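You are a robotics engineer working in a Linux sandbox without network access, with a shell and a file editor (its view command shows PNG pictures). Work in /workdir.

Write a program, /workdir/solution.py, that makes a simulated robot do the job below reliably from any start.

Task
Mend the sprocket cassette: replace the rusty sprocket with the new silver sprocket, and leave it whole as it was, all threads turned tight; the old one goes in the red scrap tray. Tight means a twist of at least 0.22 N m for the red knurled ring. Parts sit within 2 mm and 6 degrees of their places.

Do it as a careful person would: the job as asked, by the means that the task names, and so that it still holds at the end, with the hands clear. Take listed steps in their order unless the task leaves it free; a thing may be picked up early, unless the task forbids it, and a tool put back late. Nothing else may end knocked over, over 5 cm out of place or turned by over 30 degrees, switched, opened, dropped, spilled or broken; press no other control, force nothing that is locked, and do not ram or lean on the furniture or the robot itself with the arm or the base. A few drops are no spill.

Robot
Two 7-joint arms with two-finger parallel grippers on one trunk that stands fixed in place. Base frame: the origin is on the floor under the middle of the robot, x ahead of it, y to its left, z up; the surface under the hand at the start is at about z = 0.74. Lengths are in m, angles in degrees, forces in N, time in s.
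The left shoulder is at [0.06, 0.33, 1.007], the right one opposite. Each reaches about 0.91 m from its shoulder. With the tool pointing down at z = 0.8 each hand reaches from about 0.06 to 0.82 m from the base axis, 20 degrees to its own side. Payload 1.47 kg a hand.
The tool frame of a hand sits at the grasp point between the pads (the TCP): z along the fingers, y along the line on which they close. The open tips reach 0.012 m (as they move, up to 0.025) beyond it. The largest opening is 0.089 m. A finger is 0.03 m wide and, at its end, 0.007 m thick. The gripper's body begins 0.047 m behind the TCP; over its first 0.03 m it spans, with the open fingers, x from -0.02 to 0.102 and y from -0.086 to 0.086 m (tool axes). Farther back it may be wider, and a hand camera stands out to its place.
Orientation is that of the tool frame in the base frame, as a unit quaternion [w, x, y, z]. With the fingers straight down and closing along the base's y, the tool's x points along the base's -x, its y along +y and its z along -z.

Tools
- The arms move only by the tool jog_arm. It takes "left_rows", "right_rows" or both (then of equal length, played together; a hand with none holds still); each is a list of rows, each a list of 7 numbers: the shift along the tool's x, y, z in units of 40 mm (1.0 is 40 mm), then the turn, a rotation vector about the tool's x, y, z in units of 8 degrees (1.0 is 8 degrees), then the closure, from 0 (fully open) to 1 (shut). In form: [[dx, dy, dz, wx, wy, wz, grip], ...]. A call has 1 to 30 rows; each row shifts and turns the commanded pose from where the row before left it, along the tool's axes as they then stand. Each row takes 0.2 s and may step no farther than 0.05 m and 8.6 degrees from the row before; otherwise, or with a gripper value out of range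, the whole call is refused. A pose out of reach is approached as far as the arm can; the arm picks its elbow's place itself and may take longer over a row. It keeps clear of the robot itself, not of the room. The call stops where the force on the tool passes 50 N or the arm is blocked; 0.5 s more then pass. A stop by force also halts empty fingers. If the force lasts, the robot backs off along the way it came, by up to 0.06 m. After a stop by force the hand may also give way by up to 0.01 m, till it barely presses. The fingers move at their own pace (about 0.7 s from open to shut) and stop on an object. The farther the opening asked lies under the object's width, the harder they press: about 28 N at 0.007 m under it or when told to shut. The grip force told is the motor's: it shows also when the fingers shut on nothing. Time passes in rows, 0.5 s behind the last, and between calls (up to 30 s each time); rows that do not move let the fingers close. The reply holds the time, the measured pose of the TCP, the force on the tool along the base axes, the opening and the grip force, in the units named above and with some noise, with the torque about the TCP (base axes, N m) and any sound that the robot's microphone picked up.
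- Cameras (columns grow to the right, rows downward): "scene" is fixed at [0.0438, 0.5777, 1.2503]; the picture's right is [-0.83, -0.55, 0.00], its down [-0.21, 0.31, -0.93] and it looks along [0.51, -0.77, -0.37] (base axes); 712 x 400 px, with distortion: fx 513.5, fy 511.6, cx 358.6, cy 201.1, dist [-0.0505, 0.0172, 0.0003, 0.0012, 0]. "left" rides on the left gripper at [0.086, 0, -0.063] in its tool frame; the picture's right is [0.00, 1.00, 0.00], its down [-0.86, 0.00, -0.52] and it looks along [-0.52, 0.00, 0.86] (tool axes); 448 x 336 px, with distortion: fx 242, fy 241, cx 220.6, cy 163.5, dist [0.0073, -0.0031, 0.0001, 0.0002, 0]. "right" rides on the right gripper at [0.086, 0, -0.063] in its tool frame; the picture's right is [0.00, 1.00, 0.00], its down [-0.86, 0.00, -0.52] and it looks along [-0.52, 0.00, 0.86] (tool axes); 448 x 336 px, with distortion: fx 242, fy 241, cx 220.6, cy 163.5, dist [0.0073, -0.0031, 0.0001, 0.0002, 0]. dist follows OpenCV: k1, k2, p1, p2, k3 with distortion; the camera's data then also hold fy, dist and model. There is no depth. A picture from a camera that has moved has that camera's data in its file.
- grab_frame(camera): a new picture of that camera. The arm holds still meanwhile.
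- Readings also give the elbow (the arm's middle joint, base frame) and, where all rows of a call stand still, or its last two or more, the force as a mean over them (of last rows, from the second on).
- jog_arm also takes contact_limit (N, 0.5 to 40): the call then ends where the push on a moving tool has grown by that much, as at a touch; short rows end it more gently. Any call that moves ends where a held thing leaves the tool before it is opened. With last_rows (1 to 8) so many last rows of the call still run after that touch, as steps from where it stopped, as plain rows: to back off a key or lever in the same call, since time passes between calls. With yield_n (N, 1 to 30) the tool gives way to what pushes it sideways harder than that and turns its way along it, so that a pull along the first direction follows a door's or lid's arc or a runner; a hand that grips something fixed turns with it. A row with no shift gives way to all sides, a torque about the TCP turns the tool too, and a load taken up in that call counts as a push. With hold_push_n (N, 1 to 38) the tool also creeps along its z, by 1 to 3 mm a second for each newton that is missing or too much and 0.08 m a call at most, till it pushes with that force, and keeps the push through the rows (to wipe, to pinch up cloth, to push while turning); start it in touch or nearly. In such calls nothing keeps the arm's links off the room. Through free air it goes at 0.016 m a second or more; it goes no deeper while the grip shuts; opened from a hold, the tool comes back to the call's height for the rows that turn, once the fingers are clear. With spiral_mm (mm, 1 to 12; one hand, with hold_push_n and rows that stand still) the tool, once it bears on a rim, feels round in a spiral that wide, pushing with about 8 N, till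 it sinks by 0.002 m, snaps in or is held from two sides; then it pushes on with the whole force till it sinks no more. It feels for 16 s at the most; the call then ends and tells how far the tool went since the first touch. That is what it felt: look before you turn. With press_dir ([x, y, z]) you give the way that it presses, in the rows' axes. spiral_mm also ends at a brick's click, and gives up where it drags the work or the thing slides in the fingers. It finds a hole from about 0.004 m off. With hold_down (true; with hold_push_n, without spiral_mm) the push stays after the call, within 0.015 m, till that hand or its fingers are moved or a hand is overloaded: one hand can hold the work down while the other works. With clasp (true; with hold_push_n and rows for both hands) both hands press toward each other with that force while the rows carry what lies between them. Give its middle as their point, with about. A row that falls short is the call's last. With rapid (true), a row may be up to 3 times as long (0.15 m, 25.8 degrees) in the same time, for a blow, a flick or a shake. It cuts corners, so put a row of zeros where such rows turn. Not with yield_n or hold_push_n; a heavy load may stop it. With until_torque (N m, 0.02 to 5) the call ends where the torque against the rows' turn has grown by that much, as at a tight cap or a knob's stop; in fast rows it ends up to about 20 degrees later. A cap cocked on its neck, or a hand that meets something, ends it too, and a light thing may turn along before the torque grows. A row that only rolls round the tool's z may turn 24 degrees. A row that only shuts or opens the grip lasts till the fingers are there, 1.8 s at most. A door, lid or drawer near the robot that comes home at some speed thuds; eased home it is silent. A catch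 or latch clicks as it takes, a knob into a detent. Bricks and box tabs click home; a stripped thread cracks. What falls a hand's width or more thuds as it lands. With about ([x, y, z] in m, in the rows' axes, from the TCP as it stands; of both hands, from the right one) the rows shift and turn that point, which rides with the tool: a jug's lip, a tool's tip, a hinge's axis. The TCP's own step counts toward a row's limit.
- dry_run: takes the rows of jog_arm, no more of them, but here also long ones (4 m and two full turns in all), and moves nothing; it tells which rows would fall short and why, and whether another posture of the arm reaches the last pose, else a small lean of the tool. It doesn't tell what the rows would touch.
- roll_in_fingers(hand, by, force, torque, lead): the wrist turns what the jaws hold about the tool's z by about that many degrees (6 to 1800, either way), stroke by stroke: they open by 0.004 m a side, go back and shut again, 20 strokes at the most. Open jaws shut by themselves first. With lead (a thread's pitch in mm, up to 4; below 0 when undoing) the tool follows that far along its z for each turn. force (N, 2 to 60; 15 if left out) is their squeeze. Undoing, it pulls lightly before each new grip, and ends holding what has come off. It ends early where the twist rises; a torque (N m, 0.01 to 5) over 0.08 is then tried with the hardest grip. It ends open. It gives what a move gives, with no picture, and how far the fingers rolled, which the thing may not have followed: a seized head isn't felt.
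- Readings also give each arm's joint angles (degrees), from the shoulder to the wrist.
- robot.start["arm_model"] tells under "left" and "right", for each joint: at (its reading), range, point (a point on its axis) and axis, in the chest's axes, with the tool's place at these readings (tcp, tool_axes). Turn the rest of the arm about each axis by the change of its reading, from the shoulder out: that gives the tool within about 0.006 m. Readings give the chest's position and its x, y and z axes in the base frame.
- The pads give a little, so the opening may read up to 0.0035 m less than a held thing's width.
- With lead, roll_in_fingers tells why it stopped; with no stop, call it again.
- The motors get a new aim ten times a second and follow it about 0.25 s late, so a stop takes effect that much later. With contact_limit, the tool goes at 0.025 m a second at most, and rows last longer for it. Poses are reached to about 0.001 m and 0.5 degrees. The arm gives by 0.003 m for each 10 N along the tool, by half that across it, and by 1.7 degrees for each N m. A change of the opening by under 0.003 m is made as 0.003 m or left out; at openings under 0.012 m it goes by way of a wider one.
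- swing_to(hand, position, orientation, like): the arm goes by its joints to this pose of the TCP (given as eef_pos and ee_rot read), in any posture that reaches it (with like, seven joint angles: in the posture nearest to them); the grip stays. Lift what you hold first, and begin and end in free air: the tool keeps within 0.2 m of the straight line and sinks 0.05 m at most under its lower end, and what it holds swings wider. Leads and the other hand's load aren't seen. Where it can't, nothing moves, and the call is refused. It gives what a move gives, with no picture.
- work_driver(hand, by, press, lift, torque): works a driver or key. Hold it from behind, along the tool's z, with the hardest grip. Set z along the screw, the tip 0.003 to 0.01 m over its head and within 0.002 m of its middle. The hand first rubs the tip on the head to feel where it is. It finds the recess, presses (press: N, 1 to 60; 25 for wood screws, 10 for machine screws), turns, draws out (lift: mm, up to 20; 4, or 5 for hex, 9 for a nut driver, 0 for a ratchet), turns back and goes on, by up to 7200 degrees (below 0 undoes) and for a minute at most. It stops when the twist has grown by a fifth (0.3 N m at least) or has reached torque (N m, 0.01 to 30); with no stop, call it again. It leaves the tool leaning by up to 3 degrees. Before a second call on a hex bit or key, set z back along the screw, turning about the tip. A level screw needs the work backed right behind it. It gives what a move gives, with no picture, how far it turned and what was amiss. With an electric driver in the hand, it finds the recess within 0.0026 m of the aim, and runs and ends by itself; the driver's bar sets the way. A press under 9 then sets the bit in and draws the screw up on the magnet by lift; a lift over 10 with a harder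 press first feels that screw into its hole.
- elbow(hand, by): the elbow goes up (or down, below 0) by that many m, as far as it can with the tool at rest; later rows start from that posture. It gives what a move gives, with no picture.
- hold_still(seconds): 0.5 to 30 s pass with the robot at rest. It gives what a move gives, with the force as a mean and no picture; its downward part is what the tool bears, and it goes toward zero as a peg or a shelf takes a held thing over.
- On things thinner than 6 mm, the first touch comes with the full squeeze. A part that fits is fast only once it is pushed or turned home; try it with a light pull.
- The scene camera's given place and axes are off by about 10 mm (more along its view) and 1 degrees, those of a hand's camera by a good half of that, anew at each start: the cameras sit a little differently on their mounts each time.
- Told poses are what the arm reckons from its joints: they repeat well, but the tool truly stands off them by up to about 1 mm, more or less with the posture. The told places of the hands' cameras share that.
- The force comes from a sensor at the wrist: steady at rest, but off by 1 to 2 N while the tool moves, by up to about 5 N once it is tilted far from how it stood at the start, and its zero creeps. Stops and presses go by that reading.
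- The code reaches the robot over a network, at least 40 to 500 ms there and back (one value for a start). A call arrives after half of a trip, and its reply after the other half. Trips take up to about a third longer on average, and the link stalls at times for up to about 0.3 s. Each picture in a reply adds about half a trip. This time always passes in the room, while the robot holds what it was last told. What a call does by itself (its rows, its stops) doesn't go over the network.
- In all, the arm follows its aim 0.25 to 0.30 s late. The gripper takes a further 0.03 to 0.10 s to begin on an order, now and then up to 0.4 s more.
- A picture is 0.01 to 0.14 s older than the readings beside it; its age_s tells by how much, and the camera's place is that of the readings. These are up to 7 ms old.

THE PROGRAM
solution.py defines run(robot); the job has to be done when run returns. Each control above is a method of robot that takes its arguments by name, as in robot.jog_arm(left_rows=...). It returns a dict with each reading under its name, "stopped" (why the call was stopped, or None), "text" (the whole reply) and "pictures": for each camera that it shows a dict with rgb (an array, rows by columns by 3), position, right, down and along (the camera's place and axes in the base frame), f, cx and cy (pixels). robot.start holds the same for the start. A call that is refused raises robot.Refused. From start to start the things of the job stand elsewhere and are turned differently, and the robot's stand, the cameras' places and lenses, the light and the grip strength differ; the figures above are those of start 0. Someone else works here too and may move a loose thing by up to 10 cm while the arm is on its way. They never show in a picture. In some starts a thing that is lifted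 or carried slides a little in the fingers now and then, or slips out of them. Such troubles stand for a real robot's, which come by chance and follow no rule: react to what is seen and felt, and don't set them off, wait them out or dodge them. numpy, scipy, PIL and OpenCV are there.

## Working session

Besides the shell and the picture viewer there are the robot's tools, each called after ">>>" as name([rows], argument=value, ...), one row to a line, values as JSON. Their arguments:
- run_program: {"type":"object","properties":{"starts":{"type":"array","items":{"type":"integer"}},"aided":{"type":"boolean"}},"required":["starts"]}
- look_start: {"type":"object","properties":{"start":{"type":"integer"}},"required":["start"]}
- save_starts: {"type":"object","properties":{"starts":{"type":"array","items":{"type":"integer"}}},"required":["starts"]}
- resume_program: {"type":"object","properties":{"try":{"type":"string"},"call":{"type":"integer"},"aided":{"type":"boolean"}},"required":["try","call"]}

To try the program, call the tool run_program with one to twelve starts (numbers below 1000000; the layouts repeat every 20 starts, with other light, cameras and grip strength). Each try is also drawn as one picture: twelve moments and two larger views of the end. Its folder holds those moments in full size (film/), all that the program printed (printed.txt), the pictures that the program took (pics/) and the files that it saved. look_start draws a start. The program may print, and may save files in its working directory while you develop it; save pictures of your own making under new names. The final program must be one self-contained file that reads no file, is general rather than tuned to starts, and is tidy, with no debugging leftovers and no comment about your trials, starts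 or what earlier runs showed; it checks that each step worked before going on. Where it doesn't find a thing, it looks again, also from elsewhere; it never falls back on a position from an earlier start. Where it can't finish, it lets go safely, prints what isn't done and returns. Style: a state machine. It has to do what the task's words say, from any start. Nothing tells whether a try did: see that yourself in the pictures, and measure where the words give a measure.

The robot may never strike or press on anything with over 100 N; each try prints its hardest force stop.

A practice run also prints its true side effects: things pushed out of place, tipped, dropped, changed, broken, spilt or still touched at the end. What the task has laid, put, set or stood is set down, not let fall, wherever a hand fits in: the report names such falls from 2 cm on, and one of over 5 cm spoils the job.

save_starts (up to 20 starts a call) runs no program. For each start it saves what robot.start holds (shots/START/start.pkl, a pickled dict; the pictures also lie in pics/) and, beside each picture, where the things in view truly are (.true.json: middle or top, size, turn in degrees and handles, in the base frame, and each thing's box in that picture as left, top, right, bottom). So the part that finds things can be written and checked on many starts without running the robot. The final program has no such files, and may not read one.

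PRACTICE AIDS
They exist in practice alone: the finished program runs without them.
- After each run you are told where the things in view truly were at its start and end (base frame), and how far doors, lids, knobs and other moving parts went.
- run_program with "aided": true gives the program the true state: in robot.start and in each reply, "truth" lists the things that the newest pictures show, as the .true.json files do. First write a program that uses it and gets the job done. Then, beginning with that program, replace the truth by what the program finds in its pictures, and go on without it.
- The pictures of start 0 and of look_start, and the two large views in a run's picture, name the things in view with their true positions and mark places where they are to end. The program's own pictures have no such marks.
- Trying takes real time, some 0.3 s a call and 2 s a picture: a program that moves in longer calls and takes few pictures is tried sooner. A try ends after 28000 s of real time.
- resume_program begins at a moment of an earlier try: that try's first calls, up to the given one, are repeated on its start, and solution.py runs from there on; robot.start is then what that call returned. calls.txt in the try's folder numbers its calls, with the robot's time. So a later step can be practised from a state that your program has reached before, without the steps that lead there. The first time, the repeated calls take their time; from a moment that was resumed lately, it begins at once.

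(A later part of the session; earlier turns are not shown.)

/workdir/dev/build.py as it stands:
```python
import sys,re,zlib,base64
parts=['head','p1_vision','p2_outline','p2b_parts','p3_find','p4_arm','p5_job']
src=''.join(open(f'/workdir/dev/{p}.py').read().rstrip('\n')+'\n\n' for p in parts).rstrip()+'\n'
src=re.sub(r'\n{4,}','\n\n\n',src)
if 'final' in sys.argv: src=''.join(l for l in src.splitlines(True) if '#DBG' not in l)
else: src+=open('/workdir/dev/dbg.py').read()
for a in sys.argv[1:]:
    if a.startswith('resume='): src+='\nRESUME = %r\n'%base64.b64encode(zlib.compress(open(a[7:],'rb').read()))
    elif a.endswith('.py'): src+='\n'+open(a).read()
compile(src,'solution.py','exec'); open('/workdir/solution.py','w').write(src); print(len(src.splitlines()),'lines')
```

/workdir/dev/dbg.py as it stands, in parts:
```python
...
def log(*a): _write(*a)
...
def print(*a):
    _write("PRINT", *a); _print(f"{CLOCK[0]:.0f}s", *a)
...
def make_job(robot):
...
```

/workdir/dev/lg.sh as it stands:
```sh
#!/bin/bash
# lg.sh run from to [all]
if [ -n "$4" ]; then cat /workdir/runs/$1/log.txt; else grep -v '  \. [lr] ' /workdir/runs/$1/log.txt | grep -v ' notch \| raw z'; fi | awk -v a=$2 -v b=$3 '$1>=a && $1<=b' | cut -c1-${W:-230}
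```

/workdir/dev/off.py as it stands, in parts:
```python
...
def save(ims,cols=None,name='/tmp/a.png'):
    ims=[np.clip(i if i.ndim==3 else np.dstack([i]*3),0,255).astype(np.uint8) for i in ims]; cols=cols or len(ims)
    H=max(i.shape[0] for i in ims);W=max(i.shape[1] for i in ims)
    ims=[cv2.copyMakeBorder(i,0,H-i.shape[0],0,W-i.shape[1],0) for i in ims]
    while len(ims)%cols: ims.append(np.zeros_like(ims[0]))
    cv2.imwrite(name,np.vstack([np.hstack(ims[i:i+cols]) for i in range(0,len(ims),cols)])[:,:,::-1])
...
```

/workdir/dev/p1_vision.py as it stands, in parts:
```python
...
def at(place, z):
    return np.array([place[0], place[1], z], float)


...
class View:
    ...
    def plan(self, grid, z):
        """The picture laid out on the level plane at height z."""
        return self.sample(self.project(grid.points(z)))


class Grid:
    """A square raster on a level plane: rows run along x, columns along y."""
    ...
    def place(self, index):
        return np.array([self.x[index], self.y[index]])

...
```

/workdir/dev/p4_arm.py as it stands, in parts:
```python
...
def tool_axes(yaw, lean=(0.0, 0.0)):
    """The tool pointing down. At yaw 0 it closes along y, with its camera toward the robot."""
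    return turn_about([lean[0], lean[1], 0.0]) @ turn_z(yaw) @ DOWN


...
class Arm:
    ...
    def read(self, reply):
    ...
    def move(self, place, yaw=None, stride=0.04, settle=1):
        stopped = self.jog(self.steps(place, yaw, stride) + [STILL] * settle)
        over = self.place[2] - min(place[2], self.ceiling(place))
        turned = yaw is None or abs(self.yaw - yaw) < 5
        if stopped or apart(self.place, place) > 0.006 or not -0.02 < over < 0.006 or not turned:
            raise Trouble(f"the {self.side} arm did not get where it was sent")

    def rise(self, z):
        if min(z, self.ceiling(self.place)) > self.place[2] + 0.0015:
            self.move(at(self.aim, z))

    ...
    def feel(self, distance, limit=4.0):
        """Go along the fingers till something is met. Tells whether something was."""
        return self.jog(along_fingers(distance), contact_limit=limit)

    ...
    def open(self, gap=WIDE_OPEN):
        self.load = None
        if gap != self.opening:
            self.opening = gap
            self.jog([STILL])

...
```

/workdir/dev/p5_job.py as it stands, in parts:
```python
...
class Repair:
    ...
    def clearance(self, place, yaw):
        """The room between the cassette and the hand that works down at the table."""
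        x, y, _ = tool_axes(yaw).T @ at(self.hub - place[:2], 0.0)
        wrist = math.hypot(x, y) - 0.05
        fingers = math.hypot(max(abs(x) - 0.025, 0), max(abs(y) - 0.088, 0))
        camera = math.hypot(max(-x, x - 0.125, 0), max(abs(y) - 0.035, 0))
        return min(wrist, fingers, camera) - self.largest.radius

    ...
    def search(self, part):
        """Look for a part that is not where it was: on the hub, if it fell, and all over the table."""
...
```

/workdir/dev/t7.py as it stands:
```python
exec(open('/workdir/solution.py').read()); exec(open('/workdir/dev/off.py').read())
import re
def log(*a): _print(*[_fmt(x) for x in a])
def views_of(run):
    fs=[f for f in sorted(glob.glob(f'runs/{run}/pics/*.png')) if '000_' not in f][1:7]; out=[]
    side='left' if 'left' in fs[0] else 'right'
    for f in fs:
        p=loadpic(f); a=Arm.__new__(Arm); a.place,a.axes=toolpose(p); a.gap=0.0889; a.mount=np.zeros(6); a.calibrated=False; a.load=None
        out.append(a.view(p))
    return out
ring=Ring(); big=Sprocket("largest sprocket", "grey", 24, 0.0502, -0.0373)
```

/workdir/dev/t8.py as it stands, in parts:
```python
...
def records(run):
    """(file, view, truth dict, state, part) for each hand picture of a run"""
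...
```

```bash
cd /workdir; grep -n 'STATE\|PRINT\|HEARD' runs/018_start21/log.txt | head -50 | cut -c1-200; echo; W=260 dev/lg.sh 018_start37 520 640 all | cut -c1-330 | tail -50
```

```text
1:   0.0 STATE find_cassette  #0
6:   6.3 STATE measure_cassette  #3
33:  33.8 STATE survey  #25
40:  41.4 STATE unscrew red ring #30
100: 149.2 STATE lay_down red ring #86
113: 162.0 STATE pull black sprocket #94
132: 184.8 STATE lay_down black sprocket #107
135: 189.2 HEARD heard: thud
147: 197.9 STATE pull gold sprocket #115
154: 207.9 STATE note_loss gold sprocket #120
157: 209.2 STATE fetch gold sprocket #123
178: 238.6 PRINT the gold sprocket is not where it was seen
179: 238.6 STATE fetch gold sprocket #139
195: 258.1 PRINT the gold sprocket is not where it was seen
196: 258.1 STATE fetch gold sprocket #151
212: 277.6 PRINT the gold sprocket is not where it was seen
213: 277.6 STATE fetch gold sprocket #163
229: 297.1 PRINT the gold sprocket is not where it was seen
230: 297.1 STATE fetch gold sprocket #175
246: 316.9 PRINT the gold sprocket is not where it was seen
247: 316.9 STATE fetch gold sprocket #187
263: 336.4 PRINT the gold sprocket is not where it was seen
264: 336.4 STATE fetch gold sprocket #199
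280: 355.7 PRINT the gold sprocket is not where it was seen
281: 355.7 STATE fetch gold sprocket #211
297: 375.1 PRINT the gold sprocket is not where it was seen
298: 375.1 STATE fetch gold sprocket #223
314: 394.5 PRINT the gold sprocket is not where it was seen
315: 394.5 STATE fetch gold sprocket #235
331: 413.9 PRINT the gold sprocket is not where it was seen
332: 413.9 STATE fetch gold sprocket #247
348: 433.4 PRINT the gold sprocket is not where it was seen
349: 433.4 STATE fetch gold sprocket #259
365: 452.8 PRINT the gold sprocket is not where it was seen
366: 452.8 STATE give_up gold sprocket #271
371: 462.8 PRINT Not done: the rusty sprocket is not in the scrap tray; the silver sprocket is not on the hub; the gold sprocket is not on the hub; the black sprocket is not on the hub; the red ring i

 527.0       . l #314 12 [480.10 79.90 912.10] 14.25 off [-0.1 -0.1 -1.10] J [16 7 16 118 -3 55 -133] F [-3.70 2.90 3.20] T [-0.04 -0.02 0.03] gap 39.20 27.90  
 528.6       . l #315 1 [480.10 79.90 912.00] 14.01 off [-0.1 -0.1 -1.20] J [16 7 16 118 -3 55 -133] F [-0.2 0.4 0.] T [-0.06 -0.03 0.] gap 50.40 0.2  
 531.8       . l #316 12 [480.20 79.50 911.80] 284.38 off [0. -0.5 -1.40] J [29 7 2 118 0 55 135] F [0.2 0.3 0.2] T [-0.05 0.02 0.01] gap 50.40 0.  
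 533.0       . l #317 2 [480.40 79.50 911.70] 284.38 off [0.2 -0.5 -2.30] J [29 7 2 118 0 55 135] F [0.3 0.4 0.1] T [-0.06 0.04 0.] gap 50.40 0.  
 534.1       . l #318 1 [480.30 79.60 912.50] 284.38 off [-0.1 0.1 0.8] J [29 7 2 118 0 55 135] F [-0.1 0.6 0.1] T [-0.03 -0.02 -0.01] gap 40.00 27.70  
 537.8       . l #319 12 [480.80 80.20 911.80] 14.14 off [0.4 0.7 0.9] J [13 8 18 118 -3 55 -133] F [-1.30 0.6 2.60] T [-0.03 -0.03 0.03] gap 40.00 27.90  
 538.9       . l #320 1 [480.50 80.00 910.70] 14.14 off [0.1 0.5 -0.2] J [13 8 18 118 -3 55 -133] F [-0.1 0.2 0.] T [-0.04 -0.02 0.] gap 49.90 0.  
 542.0       . l #321 12 [480.40 80.20 911.50] 284.63 off [-0. 0.7 0.6] J [27 7 4 118 0 55 136] F [0. 0.3 -0.1] T [-0.04 -0.01 0.] gap 49.90 0.1  
 543.2       . l #322 2 [480.80 79.90 914.30] 283.90 off [0.6 -0.1 0.3] J [27 7 4 117 0 56 135] F [-0.1 0.3 0.2] T [-0.05 -0.02 0.] gap 49.90 0.1  
 544.3       . l #323 1 [480.40 79.90 914.40] 283.97 off [0.2 -0.1 0.4] J [27 7 4 117 0 56 135] F [-1.30 0.3 0.5] T [-0.06 0.01 0.] gap 39.20 27.70  
 548.1       . l #324 12 [480.00 80.00 913.60] 19.58 off [-0.2 0. 0.4] J [12 7 20 118 -3 56 -128] F [0.3 0.7 -0.2] T [-0.03 -0.02 -0.37] gap 39.20 27.70 STOP stopped in row 12 (left hand): the torque grew by the amount asked; the commanded pose is now the meas
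 549.2       . l #325 1 [480.10 80.00 913.60] 20.15 off [0.1 0. 0.] J [12 7 20 118 -3 56 -127] F [-0.2 0.3 -0.3] T [-0.05 -0.04 0.01] gap 51.30 0.2  
 550.4       . l #326 2 [479.80 79.90 929.50] 20.15 off [-0.2 -0.1 0.3] J [11 6 20 117 -2 58 -127] F [0.1 0.2 -0.1] T [-0.05 0. 0.] gap 51.30 0.1  
 551.7       . l #327 1 [479.80 79.70 929.50] 20.15 off [-0.2 -0.3 0.3] J [11 6 20 116 -2 58 -127] F [-0.1 0.1 -0.1] T [-0.03 -0.02 0.] gap 26.40 0.  
 554.0       . l #328 9 [479.70 79.80 920.10] 20.15 off [-0.5 -0.2 6.20] J [12 7 20 117 -3 56 -127] F [0.1 0.5 0.6] T [-0.05 0.02 0.] gap 26.40 0.4 STOP 
 554.0    touch red ring found-expected -1.93
 555.1       . l #329 2 [479.90 79.60 922.20] 20.15 off [0.2 -0.2 0.1] J [11 7 20 117 -3 56 -127] F [-0.2 0.3 0.1] T [-0.06 -0.03 0.] gap 26.40 0.1  
 555.1 STATE tighten red ring #329
 556.3       . l #330 1 [480.40 80.50 922.50] 20.15 off [0.7 0.7 0.4] J [11 7 20 117 -3 56 -127] F [0. 0.3 -0.1] T [-0.05 0. 0.01] gap 50.40 0.  
 558.3       . l #331 6 [479.90 80.00 922.30] 149.62 off [0.2 0.2 0.2] J [18 6 13 117 -2 57 2] F [0.1 0.1 -0.1] T [-0.03 0.02 -0.01] gap 50.40 0.1  
 559.8       . l #332 4 [481.00 80.20 913.80] 149.51 off [0.8 0.2 -0.2] J [18 7 13 118 -2 55 2] F [0.2 -0.1 0.1] T [0.01 0.02 0.01] gap 50.40 0.1  
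 561.2       . l #333 1 [480.80 79.70 914.20] 149.40 off [0.6 -0.3 0.2] J [18 7 13 118 -2 55 2] F [-0.4 -1.00 0.6] T [-0.01 0.02 0.15] gap 39.20 27.40  
 577.8       . l #334 roll_in_fingers [480.40 80.10 914.20] 57.23 off [0.2 0.1 0.2] J [12 7 19 118 -3 56 -90] F [0.2 0.2 0.] T [-0.03 0.03 0.] gap 58.70 0.1  fingers rolled: 90.0 | strokes: 3
 578.9       . l #335 2 [479.50 80.50 925.00] 57.23 off [-0.9 0.4 -0.9] J [12 6 19 117 -2 57 -90] F [0.3 0.1 -0.1] T [-0.03 0.04 0.] gap 58.70 0.  
 580.3       . l #336 1 [479.50 80.40 925.00] 57.23 off [-0.9 0.3 -0.9] J [12 6 19 117 -2 57 -90] F [0.3 0.1 0.] T [-0.03 0.04 0.] gap 25.50 0.  
 582.1       . l #337 8 [479.90 80.50 920.10] 57.39 off [-0.3 0.5 7.20] J [12 7 19 117 -3 56 -90] F [0.1 0.5 0.3] T [-0.08 0.03 0.] gap 25.50 0. STOP 
 582.1    touch red ring found-expected 0.1823
 583.3       . l #338 2 [480.40 79.90 922.00] 57.39 off [0.5 -0.6 -0.1] J [12 7 19 117 -3 57 -90] F [0.3 0.4 -0.1] T [-0.08 0.04 -0.01] gap 25.50 0.  
 583.3 PRINT the ring is not tight yet
 583.3 STATE tighten red ring #338
 584.5       . l #339 2 [480.30 80.00 925.50] 57.39 off [0.4 -0.5 -0.4] J [12 6 19 117 -2 57 -90] F [0.3 0.6 0.1] T [-0.09 0.04 0.] gap 25.50 0.1  
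 586.5       . l #340 8 [480.00 79.30 920.00] 57.39 off [-0.2 -0.7 7.10] J [12 7 19 117 -3 56 -90] F [0.1 0.7 0.6] T [-0.1 0.01 0.] gap 25.50 0. STOP 
 586.5    touch red ring found-expected 0.0823
 587.6       . l #341 2 [480.00 79.20 922.20] 57.23 off [0. -0.1 0.2] J [12 7 19 117 -3 57 -90] F [0.2 0.6 0.1] T [-0.1 0.02 0.] gap 25.50 0.1  
 589.0       . l #342 1 [480.00 79.20 922.10] 57.39 off [0. -0.1 0.1] J [12 7 19 117 -3 57 -90] F [0.1 0.6 0.2] T [-0.1 0.01 0.] gap 50.80 0.  
 590.6       . l #343 4 [480.20 79.60 921.90] 149.26 off [0.2 0.3 -0.1] J [17 7 14 117 -2 57 2] F [0.3 0.5 0.4] T [-0.08 0.03 0.01] gap 50.80 0.  
 592.2       . l #344 4 [480.00 80.30 914.10] 149.15 off [-0.2 0.3 0.1] J [17 7 14 118 -2 56 2] F [0.4 0.1 0.1] T [-0.03 0.06 0.01] gap 50.80 0.1  
 593.3       . l #345 1 [479.90 80.10 914.40] 149.15 off [-0.3 0.1 0.4] J [17 7 14 118 -2 56 2] F [0. -0.7 0.4] T [0.17 -0.01 0.] gap 39.60 28.00  
 605.6       . l #346 roll_in_fingers [480.30 80.10 914.50] 141.83 off [0.1 0.1 0.5] J [16 7 14 118 -2 56 -6] F [0.1 0.2 0.1] T [-0.03 0.01 0.] gap 58.30 0.1 STOP fingers rolled: 1.0 | strokes: 2 | stopped: the twist at the wrist rose to the torque asked for
 606.8       . l #347 2 [479.70 80.10 925.40] 141.93 off [-0.6 0. -0.5] J [17 6 15 117 -2 58 -6] F [0.5 0.2 -0.4] T [-0.04 0.07 0.] gap 58.30 0.  
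 608.1       . l #348 1 [479.80 80.10 925.40] 141.93 off [-0.5 0. -0.5] J [17 6 15 117 -2 58 -6] F [0.5 0.2 -0.2] T [-0.04 0.07 0.] gap 26.40 0.1  
 610.1       . l #349 8 [479.80 80.10 920.20] 141.93 off [-0.4 0.1 7.30] J [17 7 14 117 -2 57 -6] F [0.1 0.4 0.8] T [-0.03 0.03 0.01] gap 26.40 0. STOP 
 610.1    touch red ring found-expected 0.315
 611.3       . l #350 2 [480.00 80.10 922.50] 141.93 off [0.2 0. 0.3] J [17 6 15 117 -2 56 -6] F [0.5 0.3 0.3] T [-0.07 0.08 0.] gap 26.40 0.  
 611.3 STATE finish red ring #350
 612.8       . l #351 1 [480.00 80.10 922.40] 141.93 off [0.2 0. 0.2] J [17 6 15 117 -2 56 -6] F [0.5 0.2 0.3] T [-0.05 0.07 0.] gap 88.90 0.  
 613.9       . l #352 2 [480.10 80.20 941.50] 141.93 off [0.3 0.1 0.5] J [16 5 15 116 -1 59 -6] F [0.5 0.2 0.] T [-0.03 0.07 -0.01] gap 88.90 0.  
 615.3       . l #353 3 [480.30 80.70 995.30] 141.93 off [0.2 0.5 0.3] J [16 2 15 110 -1 68 -7] F [0.3 0.3 0.] T [-0.06 0.04 0.] gap 88.90 0.  
 618.9       . l #354 swing_to [299.50 400.20 1120.20] 49.90 off [-0.5 0.2 0.2] J [-5 -43 -6 127 -4 96 -140] F [0.4 0.1 -0.1] T [-0.01 0.06 -0.01] gap 88.90 0.  
 618.9 PRINT The cassette is mended and the rusty sprocket lies in the scrap tray.
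```

```bash
cd /workdir; W=250 dev/lg.sh 018_start21 162 240 all | sed 's/ J \[[^]]*\]//' | cut -c1-260
```

```text
 162.0       . l #94 7 [536.30 120.90 822.40] 299.49 off [-0.6 -0.4 -0.] F [0.1 -0.1 -0.5] T [0.01 0.01 0.01] gap 48.60 0.  
 162.0 STATE pull black sprocket #94
 163.5       . l #95 4 [536.60 121.60 941.00] 299.49 off [-0.3 0.3 0.4] F [-0.1 0.1 -0.3] T [-0.02 -0.02 0.02] gap 48.60 0.1  
 164.9       . l #96 3 [536.90 121.50 994.90] 299.49 off [0.3 -0.1 0.3] F [0. 0.2 -0.2] T [-0.03 -0.01 0.02] gap 48.60 0.  
 170.8       . l #97 swing_to [679.50 79.70 995.10] 39.88 off [-0.2 -0.3 0.5] F [0.2 0.4 0.1] T [-0.06 0.02 0.02] gap 48.60 0.1  
 172.3       . l #98 3 [679.50 80.30 940.50] 39.88 off [-0.2 0.3 -0.1] F [0. 0. 0.] T [0. -0.01 0.01] gap 48.60 0.  
 173.4       . l #99 1 [679.60 80.50 940.50] 39.88 off [-0.1 0.5 -0.1] F [0.1 0. 0.1] T [0. 0.01 0.02] gap 41.60 0.  
 176.4       . l #100 12 [679.60 80.20 910.10] 39.88 off [-0.1 0.2 6.80] F [0.1 -0.3 1.00] T [0.04 0.03 0.02] gap 42.00 0.1 STOP 
 176.4    touch black sprocket found-expected -0.217
 177.6       . l #101 2 [679.90 80.10 912.10] 39.88 off [0.3 -0.1 0.] F [0.1 -0.3 -0.1] T [0.03 0.02 0.01] gap 41.60 0.  
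 178.7       . l #102 1 [679.90 80.10 912.00] 39.88 off [0.3 -0.1 -0.1] F [0.1 -0.1 0.4] T [0.02 0.01 0.01] gap 63.70 0.  
 180.2       . l #103 4 [679.70 80.20 904.40] 39.88 off [-0. 0.2 -0.4] F [0.1 0.5 0.1] T [-0.08 0.01 0.02] gap 63.70 0.  
 181.7       . l #104 1 [679.60 80.20 904.40] 39.88 off [-0.1 0.2 -0.4] F [0.4 0.3 -0.1] T [-0.05 0.05 0.01] gap 51.40 23.80  
 183.5       . l #105 5 [679.90 80.10 912.90] 39.88 off [0.2 0.1 -0.1] F [0. 0.2 -0.8] T [0.01 0.02 0.01] gap 51.40 24.00  
 184.8       . l #106 2 [680.20 79.60 941.00] 39.88 off [0.5 -0.4 0.4] F [-0.1 -0.3 -0.7] T [0.04 -0.02 0.02] gap 51.40 23.80  
 184.8       PIC 107 gold sprocket [0.68, 0.08, 0.915] y-90.0 t0; black sprocket [0.68, 0.08, 0.92] y-90.0 t0; red knurled ring [0.537, 0.122, 0.746] y-174.0 t0
 184.8    raw z -0.0741
 184.8    notch black sprocket 0.2653 -0.2459 yaw 150.07 expected -0.0542
 184.8    in hand black sprocket offset [0.2114 0.0057 17.99] deep 0.3498 moved [-0.2454 0.0921 -0.0148] 150.13 tilt 0.2378 q 0.8107 at [0.6801 0.0795 0.923]
 184.8    hub yaw 29.95
 184.8 STATE lay_down black sprocket #107
 187.7       . l #108 9 [503.30 207.90 940.50] 39.77 off [-0.4 -0.1 -0.1] F [0.1 0.4 -0.2] T [-0.07 0. 0.02] gap 51.40 24.00  
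 189.2       . l #109 4 [503.20 207.60 864.50] 39.77 off [-0.5 -0.4 -0.5] F [0. 0.2 -0.2] T [-0.04 0. 0.02] gap 51.40 23.90  heard: thud
 189.2 HEARD heard: thud
 189.2       PIC 110 new silver sprocket [0.611, 0.238, 0.766] y-90.0 t0; gold sprocket [0.629, 0.168, 0.742] y-148.0 t0; black sprocket [0.503, 0.208, 0.844] y-90.0 t0
 189.2    raw z 0.3542
 189.2    notch black sprocket 0.2659 -0.5297 yaw 149.84 expected 149.97
 189.2    in hand black sprocket offset [-0.1113 -0.0005 17.92] deep 0.4208 moved [0.2522 0.2014 0.0708] -0.125 tilt 0.4836 q 0.7749 at [0.5032 0.2077 0.8466]
 189.2       PIC 111 
 189.2    spot [0.5037 0.208] seen 0.8012 not bare 0.
 191.7       . l #112 6 [503.20 207.60 781.00] 39.77 off [-0.5 -0.4 -0.7] F [0. 0.1 -0.2] T [-0.02 -0.01 0.02] gap 51.40 23.90  
 194.7       . l #113 14 [503.30 207.70 763.00] 39.77 off [-0.4 -0.3 9.30] F [0.2 -0.2 0.3] T [0.01 0. 0.02] gap 51.40 23.70 STOP 
 194.7    put black sprocket over floor -0.1806 [0.2 -0.2 0.3]
 195.8       . l #114 1 [503.20 207.70 763.00] 39.77 off [-0.1 0. 0.] F [0.3 0. 0.2] T [-0.01 0.05 0.02] gap 60.90 0.1  
 197.9       . l #115 7 [502.80 207.70 815.10] 39.88 off [-0.5 -0.1 0.1] F [0.3 0.1 -0.2] T [-0.03 0.04 0.02] gap 60.90 0.  
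 197.9 STATE pull gold sprocket #115
 199.7       . l #116 5 [503.10 208.30 941.20] 39.77 off [-0.2 0.5 0.6] F [0.1 0.3 -0.2] T [-0.05 0.01 0.02] gap 60.90 0.1  
 202.2       . l #117 9 [679.10 79.90 941.00] 49.54 off [-0.6 -0.1 0.4] F [0. 0.1 -0.5] T [-0.03 0.01 0.02] gap 60.90 0.  
 203.4       . l #118 1 [679.60 80.30 941.30] 50.05 off [-0.1 0.3 0.7] F [0.1 -0.1 -0.4] T [0.02 0.02 0.02] gap 41.60 0.1  
 206.7       . l #119 13 [679.90 80.10 900.60] 50.05 off [0.2 0.1 2.30] F [-0.3 0.3 2.80] T [0. 0.09 0.03] gap 42.00 0.8  
 206.7    touch gold sprocket found-expected -4.72
 207.9       . l #120 2 [679.90 80.10 900.70] 50.05 off [0. 0. -1.90] F [-0.1 0.3 0.8] T [-0.04 0.02 0.02] gap 41.60 0.  
 207.9 STATE note_loss gold sprocket #120
 209.2       . l #121 1 [679.80 80.10 900.50] 50.05 off [-0.1 0. -2.10] F [0. 0.2 -0.2] T [-0.04 -0.01 0.02] gap 88.90 0.  
 209.2       PIC 122 black sprocket [0.503, 0.208, 0.742] y-90.0 t0
 209.2 STATE fetch gold sprocket #123
 211.1       . l #124 3 [679.40 80.10 941.00] 50.05 off [-0.4 0. 0.4] F [-0.2 0.1 0.2] T [-0.03 -0.03 0.02] gap 88.90 0.2  
 212.8       . l #125 5 [679.80 79.40 950.80] 22.84 off [0.1 -0.6 0.2] F [-0.1 0.1 0.1] T [-0.02 -0.01 0.02] gap 88.90 0.1  
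 212.8       PIC 126 
 212.8    on hub None
 215.2       . l #127 6 [579.30 80.90 1020.20] 19.23 off [-0.4 0.8 0.2] F [-0.3 -0.2 -0.3] T [0.02 -0.05 0.02] gap 88.90 0.1  
 215.2       PIC 128 
 222.7       . l #129 swing_to [628.80 167.90 994.70] 307.02 off [0.1 0. 0.1] F [0. 0. -0.1] T [0. 0. 0.02] gap 88.90 0.  
 224.0       . l #130 3 [628.80 168.20 939.90] 307.02 off [0.1 0.3 -0.7] F [0. 0.1 -0.1] T [-0.03 0. 0.02] gap 88.90 0.1  
 226.0       . l #131 6 [628.90 168.00 814.80] 307.02 off [0.2 0.1 -0.5] F [0. 0.4 -0.2] T [-0.06 0.01 0.02] gap 88.90 0.  
 226.0       PIC 132 
 226.0    notch gold sprocket 0.3299 0.3568 yaw -148.19 expected None
 226.0    seen gold sprocket [628.78 167.56 744.94] -148.19 0.2835 0.9949 yaw 307.02 271.81 crowded [0.01 0.18 0.56]
 228.0       . l #133 5 [628.20 167.80 940.10] 307.02 off [-0.5 -0.1 -0.5] F [0. 0.1 -0.1] T [-0.03 0. 0.02] gap 88.90 0.1  
 229.9       . l #134 6 [628.80 167.10 940.60] 271.78 off [0. -0.5 -0.] F [-0.1 0.1 0.] T [-0.03 -0.01 0.02] gap 88.90 0.1  
 231.9       . l #135 6 [628.90 167.50 814.20] 271.94 off [0.1 -0.1 -0.7] F [-0.2 0.1 -0.3] T [-0.02 -0.02 0.02] gap 88.90 0.2  
 233.2       . l #136 1 [628.90 167.40 814.50] 271.94 off [0.1 -0.2 -0.4] F [0. 0.2 0.] T [-0.04 0. 0.02] gap 42.00 0.  
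 236.1       . l #137 16 [629.40 167.00 774.90] 271.78 off [0.6 -0.6 13.30] F [0. 0.3 0.6] T [-0.06 0.01 0.01] gap 42.00 0. STOP 
 236.1    touch gold sprocket found-expected 6.28
 237.3       . l #138 2 [629.20 167.10 777.10] 271.94 off [-0.2 0.1 0.2] F [0.1 0.1 0.2] T [-0.03 0.01 0.02] gap 42.00 0.  
 238.6       . l #139 3 [629.00 166.90 821.20] 271.94 off [-0.4 -0.1 -0.] F [0.1 0.4 0.1] T [-0.06 0.02 0.02] gap 42.00 0.1  
 238.6 PRINT the gold sprocket is not where it was seen
 238.6 STATE fetch gold sprocket #139
 240.0       . l #140 1 [629.10 166.90 821.10] 271.94 off [-0.3 -0.1 -0.1] F [0.1 0.2 -0.2] T [-0.03 0.01 0.01] gap 88.90 0.  
```

```bash
cd /workdir; for d in runs/018_* runs/017_*; do echo $d $(awk '/STATE pull/{f=1} /STATE lay_down|STATE scrap|STATE note/{f=0} f&&/in hand/{printf "%s deep %s tilt %s | ", $4, $(NF>0?11:11), $(NF-7)}' $d/log.txt); done; grep 'in hand' runs/018_start28/log.txt | cut -c1-220 | head -20
```

```text
runs/018_start21 black deep 0.3498 tilt tilt |
runs/018_start28 black deep 0.0845 tilt tilt | gold deep 0.1247 tilt tilt |
runs/018_start31 black deep -0.5628 tilt tilt | gold deep 0.1254 tilt tilt | rusty deep -0.4402 tilt tilt |
runs/018_start32 black deep 0.1259 tilt tilt | gold deep -0.7269 tilt tilt | rusty deep -0.2516 tilt tilt |
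runs/018_start33 black deep -0.3418 tilt tilt | gold deep 0.0515 tilt tilt | rusty deep -0.0091 tilt tilt |
runs/018_start34 black deep 0.0863 tilt tilt | gold deep -0.0298 tilt tilt | rusty deep -0.2032 tilt tilt |
runs/018_start35 black deep 0.0739 tilt tilt | gold deep 0.3516 tilt tilt | rusty deep 0.5272 tilt tilt |
runs/018_start37 black deep -0.0225 tilt tilt | gold deep 0.316 tilt tilt | rusty deep 0.3334 tilt tilt |
runs/018_start38 black deep -0.2983 tilt tilt | gold deep -0.0207 tilt tilt | rusty deep 0.5181 tilt tilt |
runs/018_start39 black deep 0.0415 tilt tilt | gold deep -0.2244 tilt tilt | rusty deep -0.3626 tilt tilt |
runs/017_start22 black deep -0.0846 tilt tilt | gold deep -0.2282 tilt tilt | rusty deep 0.3305 tilt tilt |
runs/017_start24 black deep -0.7216 tilt tilt | gold deep 0.0976 tilt tilt | rusty deep -0.5713 tilt tilt |
runs/017_start30 black deep -0.0244 tilt tilt | gold deep 0.3878 tilt tilt | rusty deep -0.3521 tilt tilt |
 137.9    in hand red ring offset [-0.4189 0.0028 13.27] deep 2.68 moved [0.4254 -0.4936 0.1062] 0.0303 tilt 0.2223 q 0.8469 at [0.6305 0.0797 0.9334]
 141.4    in hand red ring offset [0.0673 -0.2705 12.86] deep 3.09 moved [-0.4591 0.3193 0.4059] 0.0116 tilt 1.03 q 0.8114 at [0.4743 0.1162 0.8517]
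 170.0    in hand black sprocket offset [0.244 -0.0238 18.25] deep 0.0845 moved [0.1971 0.1275 -0.025] 30.18 tilt 0.3644 q 0.8683 at [0.6303 0.0795 0.9233]
 173.9    in hand black sprocket offset [0.0079 0.0329 18.23] deep 0.1077 moved [0.1454 0.1945 0.0232] -0.0782 tilt 0.3293 q 0.7267 at [0.434 0.2003 0.8466]
 197.3    in hand gold sprocket offset [-0.3035 -0.1014 17.49] deep 0.1247 moved [0.0711 0.1864 -0.1579] 120.01 tilt 0.3696 q 0.8981 at [0.6295 0.0798 0.9238]
 201.9    in hand gold sprocket offset [-0.1875 0.0305 17.49] deep 0.1234 moved [-0.1757 -0.0011 -0.0018] -0.1202 tilt 0.6171 q 0.8518 at [0.3927 0.2837 0.847]
 243.4    in hand rusty sprocket offset [-0.4978 -0.08 17.37] deep -0.4512 moved [0.6179 0.4955 -0.0253] -77.34 tilt 0.7314 q 0.8336 at [0.6294 0.0806 0.9205]
 283.4    in hand silver sprocket offset [-0.6566 0.1125 16.62] deep 0.209 moved [0.5164 -0.2998 0.0168] 0.2677 tilt 0.6421 q 0.9747 at [0.5507 0.197 0.812]
 286.7    in hand silver sprocket offset [-1.15 -0.0249 16.60] deep 0.2372 moved [0.039 -0.5141 0.0289] -0.0361 tilt 0.3607 q 0.9551 at [0.6307 0.0794 0.9271]
 321.3    in hand gold sprocket offset [-0.6941 -0.0763 17.25] deep 0.3639 moved [-0.1091 0.1092 -0.0057] 0.0535 tilt 0.845 q 0.9614 at [0.3945 0.2834 0.7875]
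 326.0    in hand gold sprocket offset [-1.47 0.3362 17.22] deep 0.3949 moved [0.6477 -0.5915 0.0295] -0.0357 tilt 0.4807 q 0.7911 at [0.6294 0.0789 0.9258]
 362.3    in hand black sprocket offset [0.0056 0.2859 18.81] deep -0.4695 moved [-0.2368 -0.1077 0.132] 0.1224 tilt 0.4842 q 0.707 at [0.4344 0.1997 0.786]
 366.5    in hand black sprocket offset [-0.1009 0.2569 18.71] deep -0.3675 moved [0.009 -0.11 0.102] -0.0595 tilt 0.2232 q 0.8364 at [0.6295 0.0797 0.9246]
 402.4    in hand red ring offset [-0.141 -0.352 16.39] deep -0.4409 moved [0.1257 -0.6056 -0.0171] 0.0258 tilt 0.4733 q 0.9076 at [0.476 0.1164 0.7963]
 406.1    in hand red ring offset [0.0574 -0.6684 16.33] deep -0.3831 moved [-0.0702 -0.3663 0.0607] 0.0352 tilt 1.14 q 0.7172 at [0.6306 0.0802 0.9275]
```

```bash
cd /workdir; ls runs/018_start21/pics | head -40 | tr '\n' ' '; cat dev/t8.py; sed -n 1,30p dev/off.py
```

```text
000_left.json 000_left.png 000_right.json 000_right.png 000_scene.json 000_scene.png 004_left.json 004_left.png 006_left.json 006_left.png 008_left.json 008_left.png 012_left.json 012_left.png 015_left.json 015_left.png 019_left.json 019_left.png 021_left.json 021_left.png 036_left.json 036_left.png 108_left.json 108_left.png 112_left.json 112_left.png 113_left.json 113_left.png 133_left.json 133_left.png 136_left.json 136_left.png 137_left.json 137_left.png 150_left.json 150_left.png 151_scene.json 151_scene.png 154_left.json 154_left.png exec(open('/workdir/dev/t7.py').read())
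def log(*a):
    if not str(a[0]).startswith('   '): _print(*[_fmt(x) for x in a])
def records(run):
    """(file, view, truth dict, state, part) for each hand picture of a run"""
    txt=open(f'runs/{run}/log.txt').read().split('\n'); truth={}; out=[]; state=('','');gap=0.0889
    sts=sorted(glob.glob(f'runs/{run}/state_*.pkl'),key=lambda f:int(f.split('_')[-1][:-4])); last=pickle.load(open(sts[-1],'rb'))
    files=[f for f in sorted(glob.glob(f'runs/{run}/pics/*.png')) if '000_' not in f and 'scene' not in f]
    for l in txt:
        if ' STATE ' in l: state=l.split(' STATE ')[1].rsplit('#',1)[0].strip()
        m=re.search(r' gap ([\d.]+)',l)
        if m: gap=float(m.group(1))/1000
        if ' PIC ' in l:
            for m in re.finditer(r'([a-z ]+) \[([-\d., ]+)\] y([-\d.]+) t([-\d.]+)',l):
                truth[m.group(1).strip()]=(np.array(eval(m.group(2))),float(m.group(3)),float(m.group(4)))
            if not files: break
            f=files.pop(0); side='left' if 'left' in f else 'right'
            p=loadpic(f); a=Arm.__new__(Arm); a.place,a.axes=toolpose(p); a.gap=gap; a.mount=last[side]['mount']; a.calibrated=last[side]['calibrated']; a.load=None
            out.append((f,a,a.view(p),dict(truth),state))
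    return out
def recal(run,top=0.8946):
    S=[]
    for v in views_of(run):
        r=ring.find_roughly(v,TR[int(run.split('start')[1])],top)
        b=r and big.under(v,r)
        S+=[(v,p,top+p.seat,s) for p,s in ((ring,r),(big,b)) if s]
    m,ax,true=calibrate(S)
    turns=np.array([t.yaw for (_,p,_,_),t in zip(S,true) if p is big])
    return m,ax,np.degrees(np.angle(np.exp(24j*np.radians(turns)).sum()))/24,wrap(turns,15),len(S)
TR={0:(.53,-.07),1:(.68,.08),2:(.58,.08),3:(.48,-.02),4:(.48,.08),5:(.53,-.07),6:(.53,-.07),7:(.58,-.02),8:(.63,.08),9:(.58,.08),10:(.63,-.02),16:(.68,.08)}
import json,glob,pickle,sys,os
def loadpic(path):
    d=json.load(open(path[:-4]+'.json')); d['rgb']=cv2.imread(path)[:,:,::-1].copy(); return d
def runpics(d):
    info=json.load(open(d+'/info.json')); h=info['hand']
    return h,info['truth'],[loadpic(f) for f in sorted(glob.glob(d+f'/pics/*_{h}.png'))[1:]]
def save(ims,cols=None,name='/tmp/a.png'):
    ims=[np.clip(i if i.ndim==3 else np.dstack([i]*3),0,255).astype(np.uint8) for i in ims]; cols=cols or len(ims)
    H=max(i.shape[0] for i in ims);W=max(i.shape[1] for i in ims)
    ims=[cv2.copyMakeBorder(i,0,H-i.shape[0],0,W-i.shape[1],0) for i in ims]
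    while len(ims)%cols: ims.append(np.zeros_like(ims[0]))
    cv2.imwrite(name,np.vstack([np.hstack(ims[i:i+cols]) for i in range(0,len(ims),cols)])[:,:,::-1])
np.set_printoptions(suppress=True,linewidth=200)
TOOTH=((0,0),(0.115,0),(0.145,0.0007),(0.235,0.0035),(0.315,0.00465),(0.4,0.0052),(0.5,0.0055))
def draw(v,o,s,box=70,k=4,reach=1.5):
    c=v.project(s.place); x0,y0=int(c[0]-box),int(c[1]-box)
    M=np.array([[k,0,-k*x0],[0,k,-k*y0]],float); im=cv2.warpAffine(v.rgb*(0.6+0.4*v.clear[...,None]).astype(np.float32),M,(2*box*k,2*box*k),flags=cv2.INTER_CUBIC).clip(0,255).astype(np.uint8)
    e=Edges(v,o,s.place,s.axes,reach)
    for p in v.project(o.rim@s.axes.T+s.place): cv2.circle(im,(int((p[0]-x0)*k),int((p[1]-y0)*k)),1,(0,255,0),-1)
    for p,w in zip(e.pixels,e.weight): cv2.circle(im,(int((p[0]-x0)*k),int((p[1]-y0)*k)),1,(255,int(255*(1-w)),int(255*w)),-1)
    return im
def toolpose(p):
    A=np.array([p['right'],p['down'],p['along']]); N=np.array([[0,1,0],[-0.8554,0,-0.5180],[-0.5180,0,0.8554]])
    R=A.T@N; return np.array(p['position'])-R@[0.086,0,-0.063],R
```

```bash
cd /workdir; cat dev/t7.py; cat > /tmp/q1.py <<'E'
exec(open('/workdir/dev/t8.py').read())
R=records('018_start21')
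for f,a,v,t,s in R[:20]: print(f[-16:],s)
ims=[]
for f,a,v,t,s in R:
    if s=='fetch gold sprocket' and a.place[2]<0.83:
        g=Grid((0.629,0.168),0.07,0.00025)
        ims.append(v.rgb.repeat(2,0).repeat(2,1)); ims.append(v.plan(g,0.745)[0][::-1,::-1]); break
save(ims)
E
python3 /tmp/q1.py
```

```text
exec(open('/workdir/solution.py').read()); exec(open('/workdir/dev/off.py').read())
import re
def log(*a): _print(*[_fmt(x) for x in a])
def views_of(run):
    fs=[f for f in sorted(glob.glob(f'runs/{run}/pics/*.png')) if '000_' not in f][1:7]; out=[]
    side='left' if 'left' in fs[0] else 'right'
    for f in fs:
        p=loadpic(f); a=Arm.__new__(Arm); a.place,a.axes=toolpose(p); a.gap=0.0889; a.mount=np.zeros(6); a.calibrated=False; a.load=None
        out.append(a.view(p))
    return out
ring=Ring(); big=Sprocket("largest sprocket", "grey", 24, 0.0502, -0.0373)
0s ics/004_left.png find_cassette
0s ics/006_left.png measure_cassette
0s ics/008_left.png measure_cassette
0s ics/012_left.png measure_cassette
0s ics/015_left.png measure_cassette
0s ics/019_left.png measure_cassette
0s ics/021_left.png measure_cassette
0s ics/036_left.png survey
0s ics/108_left.png unscrew red ring
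0s ics/112_left.png lay_down red ring
0s ics/113_left.png lay_down red ring
0s ics/133_left.png pull black sprocket
0s ics/136_left.png lay_down black sprocket
0s ics/137_left.png lay_down black sprocket
0s ics/150_left.png note_loss gold sprocket
0s ics/154_left.png fetch gold sprocket
0s ics/156_left.png fetch gold sprocket
0s ics/161_left.png fetch gold sprocket
0s ics/174_left.png fetch gold sprocket
0s ics/188_left.png fetch gold sprocket
```

View /tmp/a.png

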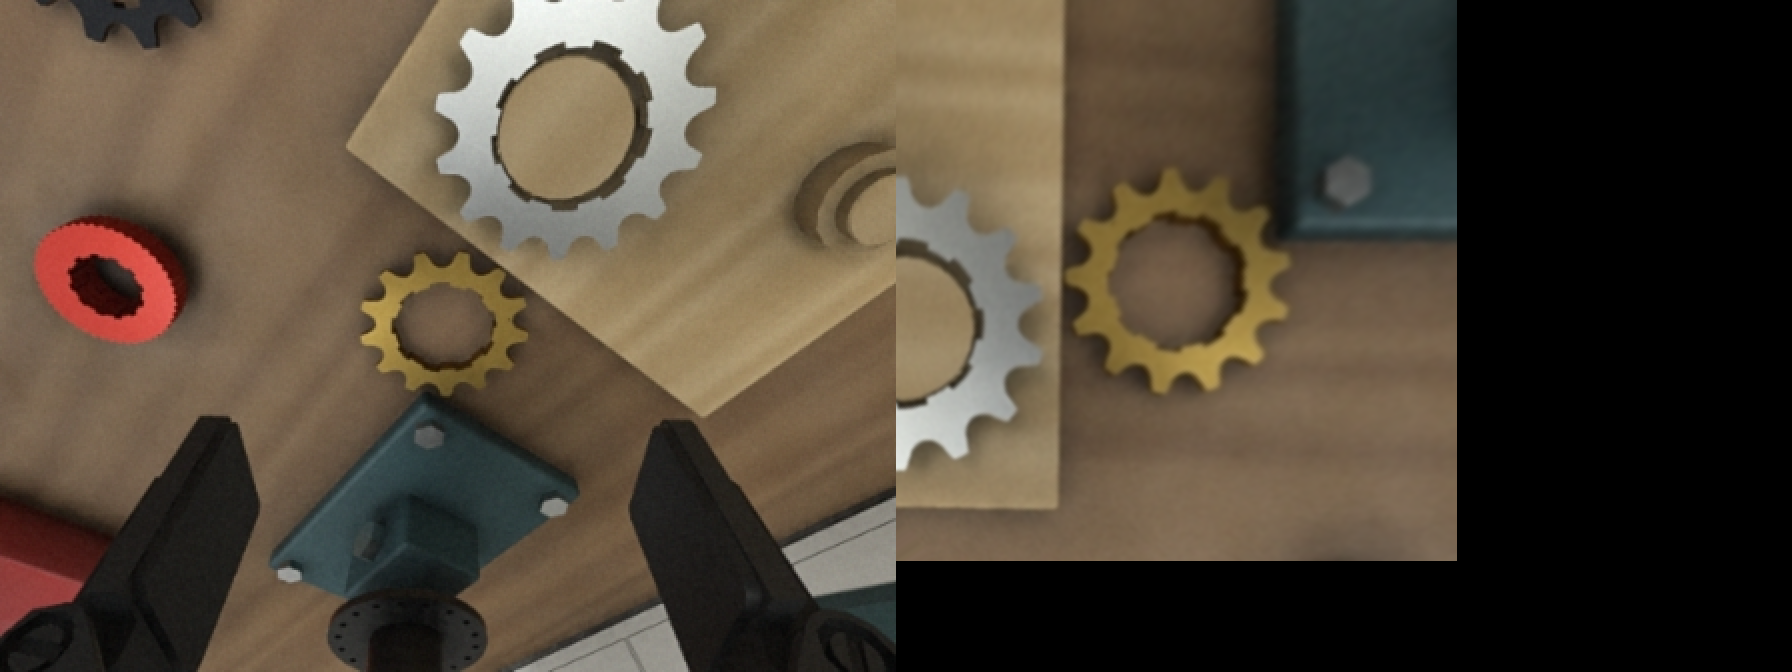

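```bash
cd /workdir; python3 - <<'E'
import glob,re,math
for d in sorted(glob.glob('runs/01[1-8]_*')):
    try: L=open(d+'/log.txt').read().split('\n')
    except: continue
    hub=None
    for i,l in enumerate(L):
        m=re.search(r'  hub \[([-\d.]+) ([-\d.]+)\]',l)
        if m: hub=(float(m.group(1)),float(m.group(2)))
        if 'slipped out' in l or 'left the' in l and 'PRINT' in l:
            name=re.search(r'the (\w+)',l).group(1)
            st=[x for x in L[:i] if ' STATE ' in x][-1]
            mv=[x for x in L[:i] if '   . ' in x][-1]
            pos=re.search(r'\[([-\d. ]+)\]',mv).group(1)
            land=None
            for x in L[i:i+60]:
                if ' PIC ' in x:
                    m=re.search(name+r'[a-z ]* \[([-\d., ]+)\] y[-\d.]+ t([-\d.]+)',x)
                    if m: land=eval(m.group(1));tilt=m.group(2);break
            print(d[5:],l[:7],name,st[7:40],'at',pos,'hub',hub,'land',land, land and hub and round(math.hypot(land[0]*1000-hub[0],land[1]*1000-hub[1])),land and tilt)
E
ls runs | wc -l; ls runs | tr '\n' ' '
```

```text
014_start1  427.3  red STATE fit red ring #250 at 656.30 87.00 943.00 hub (679.5, 79.7) land (0.578, 0.101, 0.746) 104 0
014_start1  454.9  red STATE fit red ring #271 at 660.40 82.80 943.60 hub (679.5, 79.7) land (0.172, 0.001, 0.052) 514 180
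014_start6  195.0  gold STATE lay_down gold sprocket #124 at 401.30 -226.10 939.80 hub (529.87, -70.61) land (0.411, -0.2, 0.742) 176 0
017_start30  370.5  gold STATE fetch gold sprocket #194 at 467.10 -43.40 805.40 hub (629.87, -19.6) land (0.467, -0.047, 0.742) 165 0
018_start28  225.1  rusty STATE pull rusty sprocket #135 at 629.50 80.60 904.80 hub (629.87, 80.11) land (0.63, 0.081, 0.918) 1 1
018_start34  384.4  black STATE fit black sprocket #225 at 334.80 75.70 939.90 hub (479.92, 30.68) land (0.335, 0.094, 0.742) 158 0
49
002_start0 003_start0 004_start0 005_start0 006_start0 007_start0 008_start0 009_start0 010_start0 011_start11 011_start12 011_start14 011_start16 011_start2 011_start6 011_start7 011_start8 012_start0 012_start11 012_start16 012_start2 013_start0 014_start0 014_start1 014_start10 014_start16 014_start2 014_start3 014_start4 014_start5 014_start6 014_start7 014_start8 014_start9 015_start2 016_start16 017_start22 017_start24 017_start30 018_start21 018_start28 018_start31 018_start32 018_start33 018_start34 018_start35 018_start37 018_start38 018_start39 
```

```bash
cd /workdir; ls runs/018_start21/film; grep -n '' runs/018_start21/calls.txt | sed -n '132,142p' | cut -c1-200; ls runs/018_start21/state_* | tr '\n' ' '
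```

```text
00_0s.png
01_26s.png
02_50s.png
03_75s.png
04_99s.png
05_126s.png
06_160s.png
07_202s.png
08_249s.png
09_311s.png
10_386s.png
11_463s.png
132:132 226.2 s grab_frame
133:133 228.0 s jog_arm
134:134 229.9 s jog_arm
135:135 231.9 s jog_arm
136:136 233.2 s jog_arm
137:137 236.1 s jog_arm
138:138 237.3 s jog_arm
139:139 238.6 s jog_arm
140:140 240.0 s jog_arm
141:141 241.7 s jog_arm
142:142 243.6 s jog_arm
runs/018_start21/state_0.pkl runs/018_start21/state_107.pkl runs/018_start21/state_115.pkl runs/018_start21/state_120.pkl runs/018_start21/state_123.pkl runs/018_start21/state_139.pkl runs/018_start21/state_151.pkl runs/018_start21/state_163.pkl runs/018_start21/state_175.pkl runs/018_start21/state_187.pkl runs/018_start21/state_199.pkl runs/018_start21/state_211.pkl runs/018_start21/state_223.pkl runs/018_start21/state_235.pkl runs/018_start21/state_247.pkl runs/018_start21/state_25.pkl runs/018_start21/state_259.pkl runs/018_start21/state_271.pkl runs/018_start21/state_3.pkl runs/018_start21/state_30.pkl runs/018_start21/state_86.pkl runs/018_start21/state_94.pkl 
```

```bash
cd /workdir; cat > dev/x2.py <<'E'
def run(robot):
    job = make_job(robot); arm = job.arm; g = job.gold
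    place = np.array([0.6288, 0.1676, 0.745])
    for yaw, back in ((272, 0.0), (272, 0.010), (300, 0.0), (300, -0.012), (300, -0.024)):
        p = place + tool_axes(yaw)[:, 0] * back
        arm.open(0.0)
        arm.move(at(p, 0.80), yaw, stride=0.01)
        arm.feel(0.028)
        log("TEST", yaw, back, arm.place * 1000, "hub in tool", tool_axes(yaw).T @ at(job.hub - p[:2], 0) * 1000, job.clearance(p, yaw))
        if back == 0: robot.grab_frame(camera="scene")
        arm.rise(0.80)
E
python3 dev/build.py resume=runs/018_start21/state_139.pkl dev/x2.py
```

```text
1556 lines
```

>>> resume_program(try="018_start21", call=139, aided=true)

```text
start 21: the program ran to its end; ended at 269 s after 18 calls; force stops 0; side effects: none; picture: runs/019_start21/film.png
truly, at the start (base frame, m): new silver sprocket middle [0.611, 0.237, 0.766], turned -91.0 degrees; gold sprocket middle [0.68, 0.08, 0.879], turned -90.0 degrees; black sprocket middle [0.68, 0.08, 0.884], turned -90.0 degrees; red knurled ring middle [0.68, 0.08, 0.888], turned -90.0 degrees; rusty sprocket middle [0.68, 0.08, 0.874], turned -90.0 degrees; scrap tray top [0.572, -0.088, 0.744], turned -89.0 degrees; red scrap tray middle [0.572, -0.088, 0.752], turned -89.0 degrees
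truly, at the end (base frame, m): new silver sprocket middle [0.611, 0.238, 0.766], turned -90.0 degrees; gold sprocket middle [0.629, 0.168, 0.742], turned -148.0 degrees; black sprocket middle [0.503, 0.208, 0.742], turned -90.0 degrees; red knurled ring middle [0.537, 0.122, 0.746], turned -174.0 degrees; rusty sprocket middle [0.68, 0.08, 0.874], turned -90.0 degrees; scrap tray top [0.572, -0.088, 0.744], turned -89.0 degrees; sprocket board middle [0.649, 0.312, 0.754], turned -91.0 degrees; red scrap tray middle [0.572, -0.088, 0.752], turned -89.0 degrees; cassette leaflet middle [0.911, 0.12, 0.873], turned -97.0 degrees; dome board middle [0.717, 0.494, 0.752], turned -90.0 degrees; bell dome middle [0.765, 0.494, 0.765], turned -90.0 degrees
```

```bash
cd /workdir; grep 'TEST\|STOP' runs/019_start21/log.txt | sed 's/ J \[[^]]*\]//' | cut -c1-200; ls runs/019_start21/pics; python3 - <<'E'
import cv2,glob,numpy as np
fs=sorted(glob.glob('/workdir/runs/019_start21/pics/*scene.png'))[-2:]
ims=[cv2.resize(cv2.imread(f)[100:380,130:480],None,fx=2.4,fy=2.4,interpolation=cv2.INTER_CUBIC) for f in fs]
cv2.imwrite('/tmp/a.png',np.hstack(ims))
E
```

```text
 245.3       . l #142 14 [629.00 167.90 775.10] 271.78 off [0.2 0.3 3.10] F [-0.4 0.3 0.5] T [-0.09 -0.05 0.] gap 0. 17.40 STOP 
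 245.3 TEST 272 0. [629.00 167.90 775.10] hub in tool [-89.33 47.82 0.] 0.0011
 251.4 TEST 272 0.01 [628.10 177.30 771.70] hub in tool [-99.33 47.82 0.] 0.01
 258.0       . l #148 14 [628.30 167.90 774.90] 300.16 off [-0.5 0.3 2.90] F [-0.3 0.6 1.00] T [-0.14 -0.05 0.02] gap 0. 18.00 STOP 
 258.0 TEST 300 0. [628.30 167.90 774.90] hub in tool [-101.33 0.2867 0.] 0.0011
 263.6       . l #151 14 [635.30 156.90 784.70] 300.16 off [0.5 -0.3 12.70] F [-0.1 0.4 1.50] T [-0.1 -0.05 0.03] gap 0. 17.20 STOP 
 263.6 TEST 300 -0.012 [635.30 156.90 784.70] hub in tool [-89.33 0.2867 0.] -0.0109
 267.8       . l #154 14 [640.00 146.50 795.10] 300.10 off [-0.8 -0.3 23.10] F [-0.3 0. 0.5] T [-0.03 -0.05 0.02] gap 0. 17.40 STOP 
 267.8 TEST 300 -0.024 [640.00 146.50 795.10] hub in tool [-77.33 0.2867 0.] -0.0229
175_scene.json
175_scene.png
182_scene.json
182_scene.png
```

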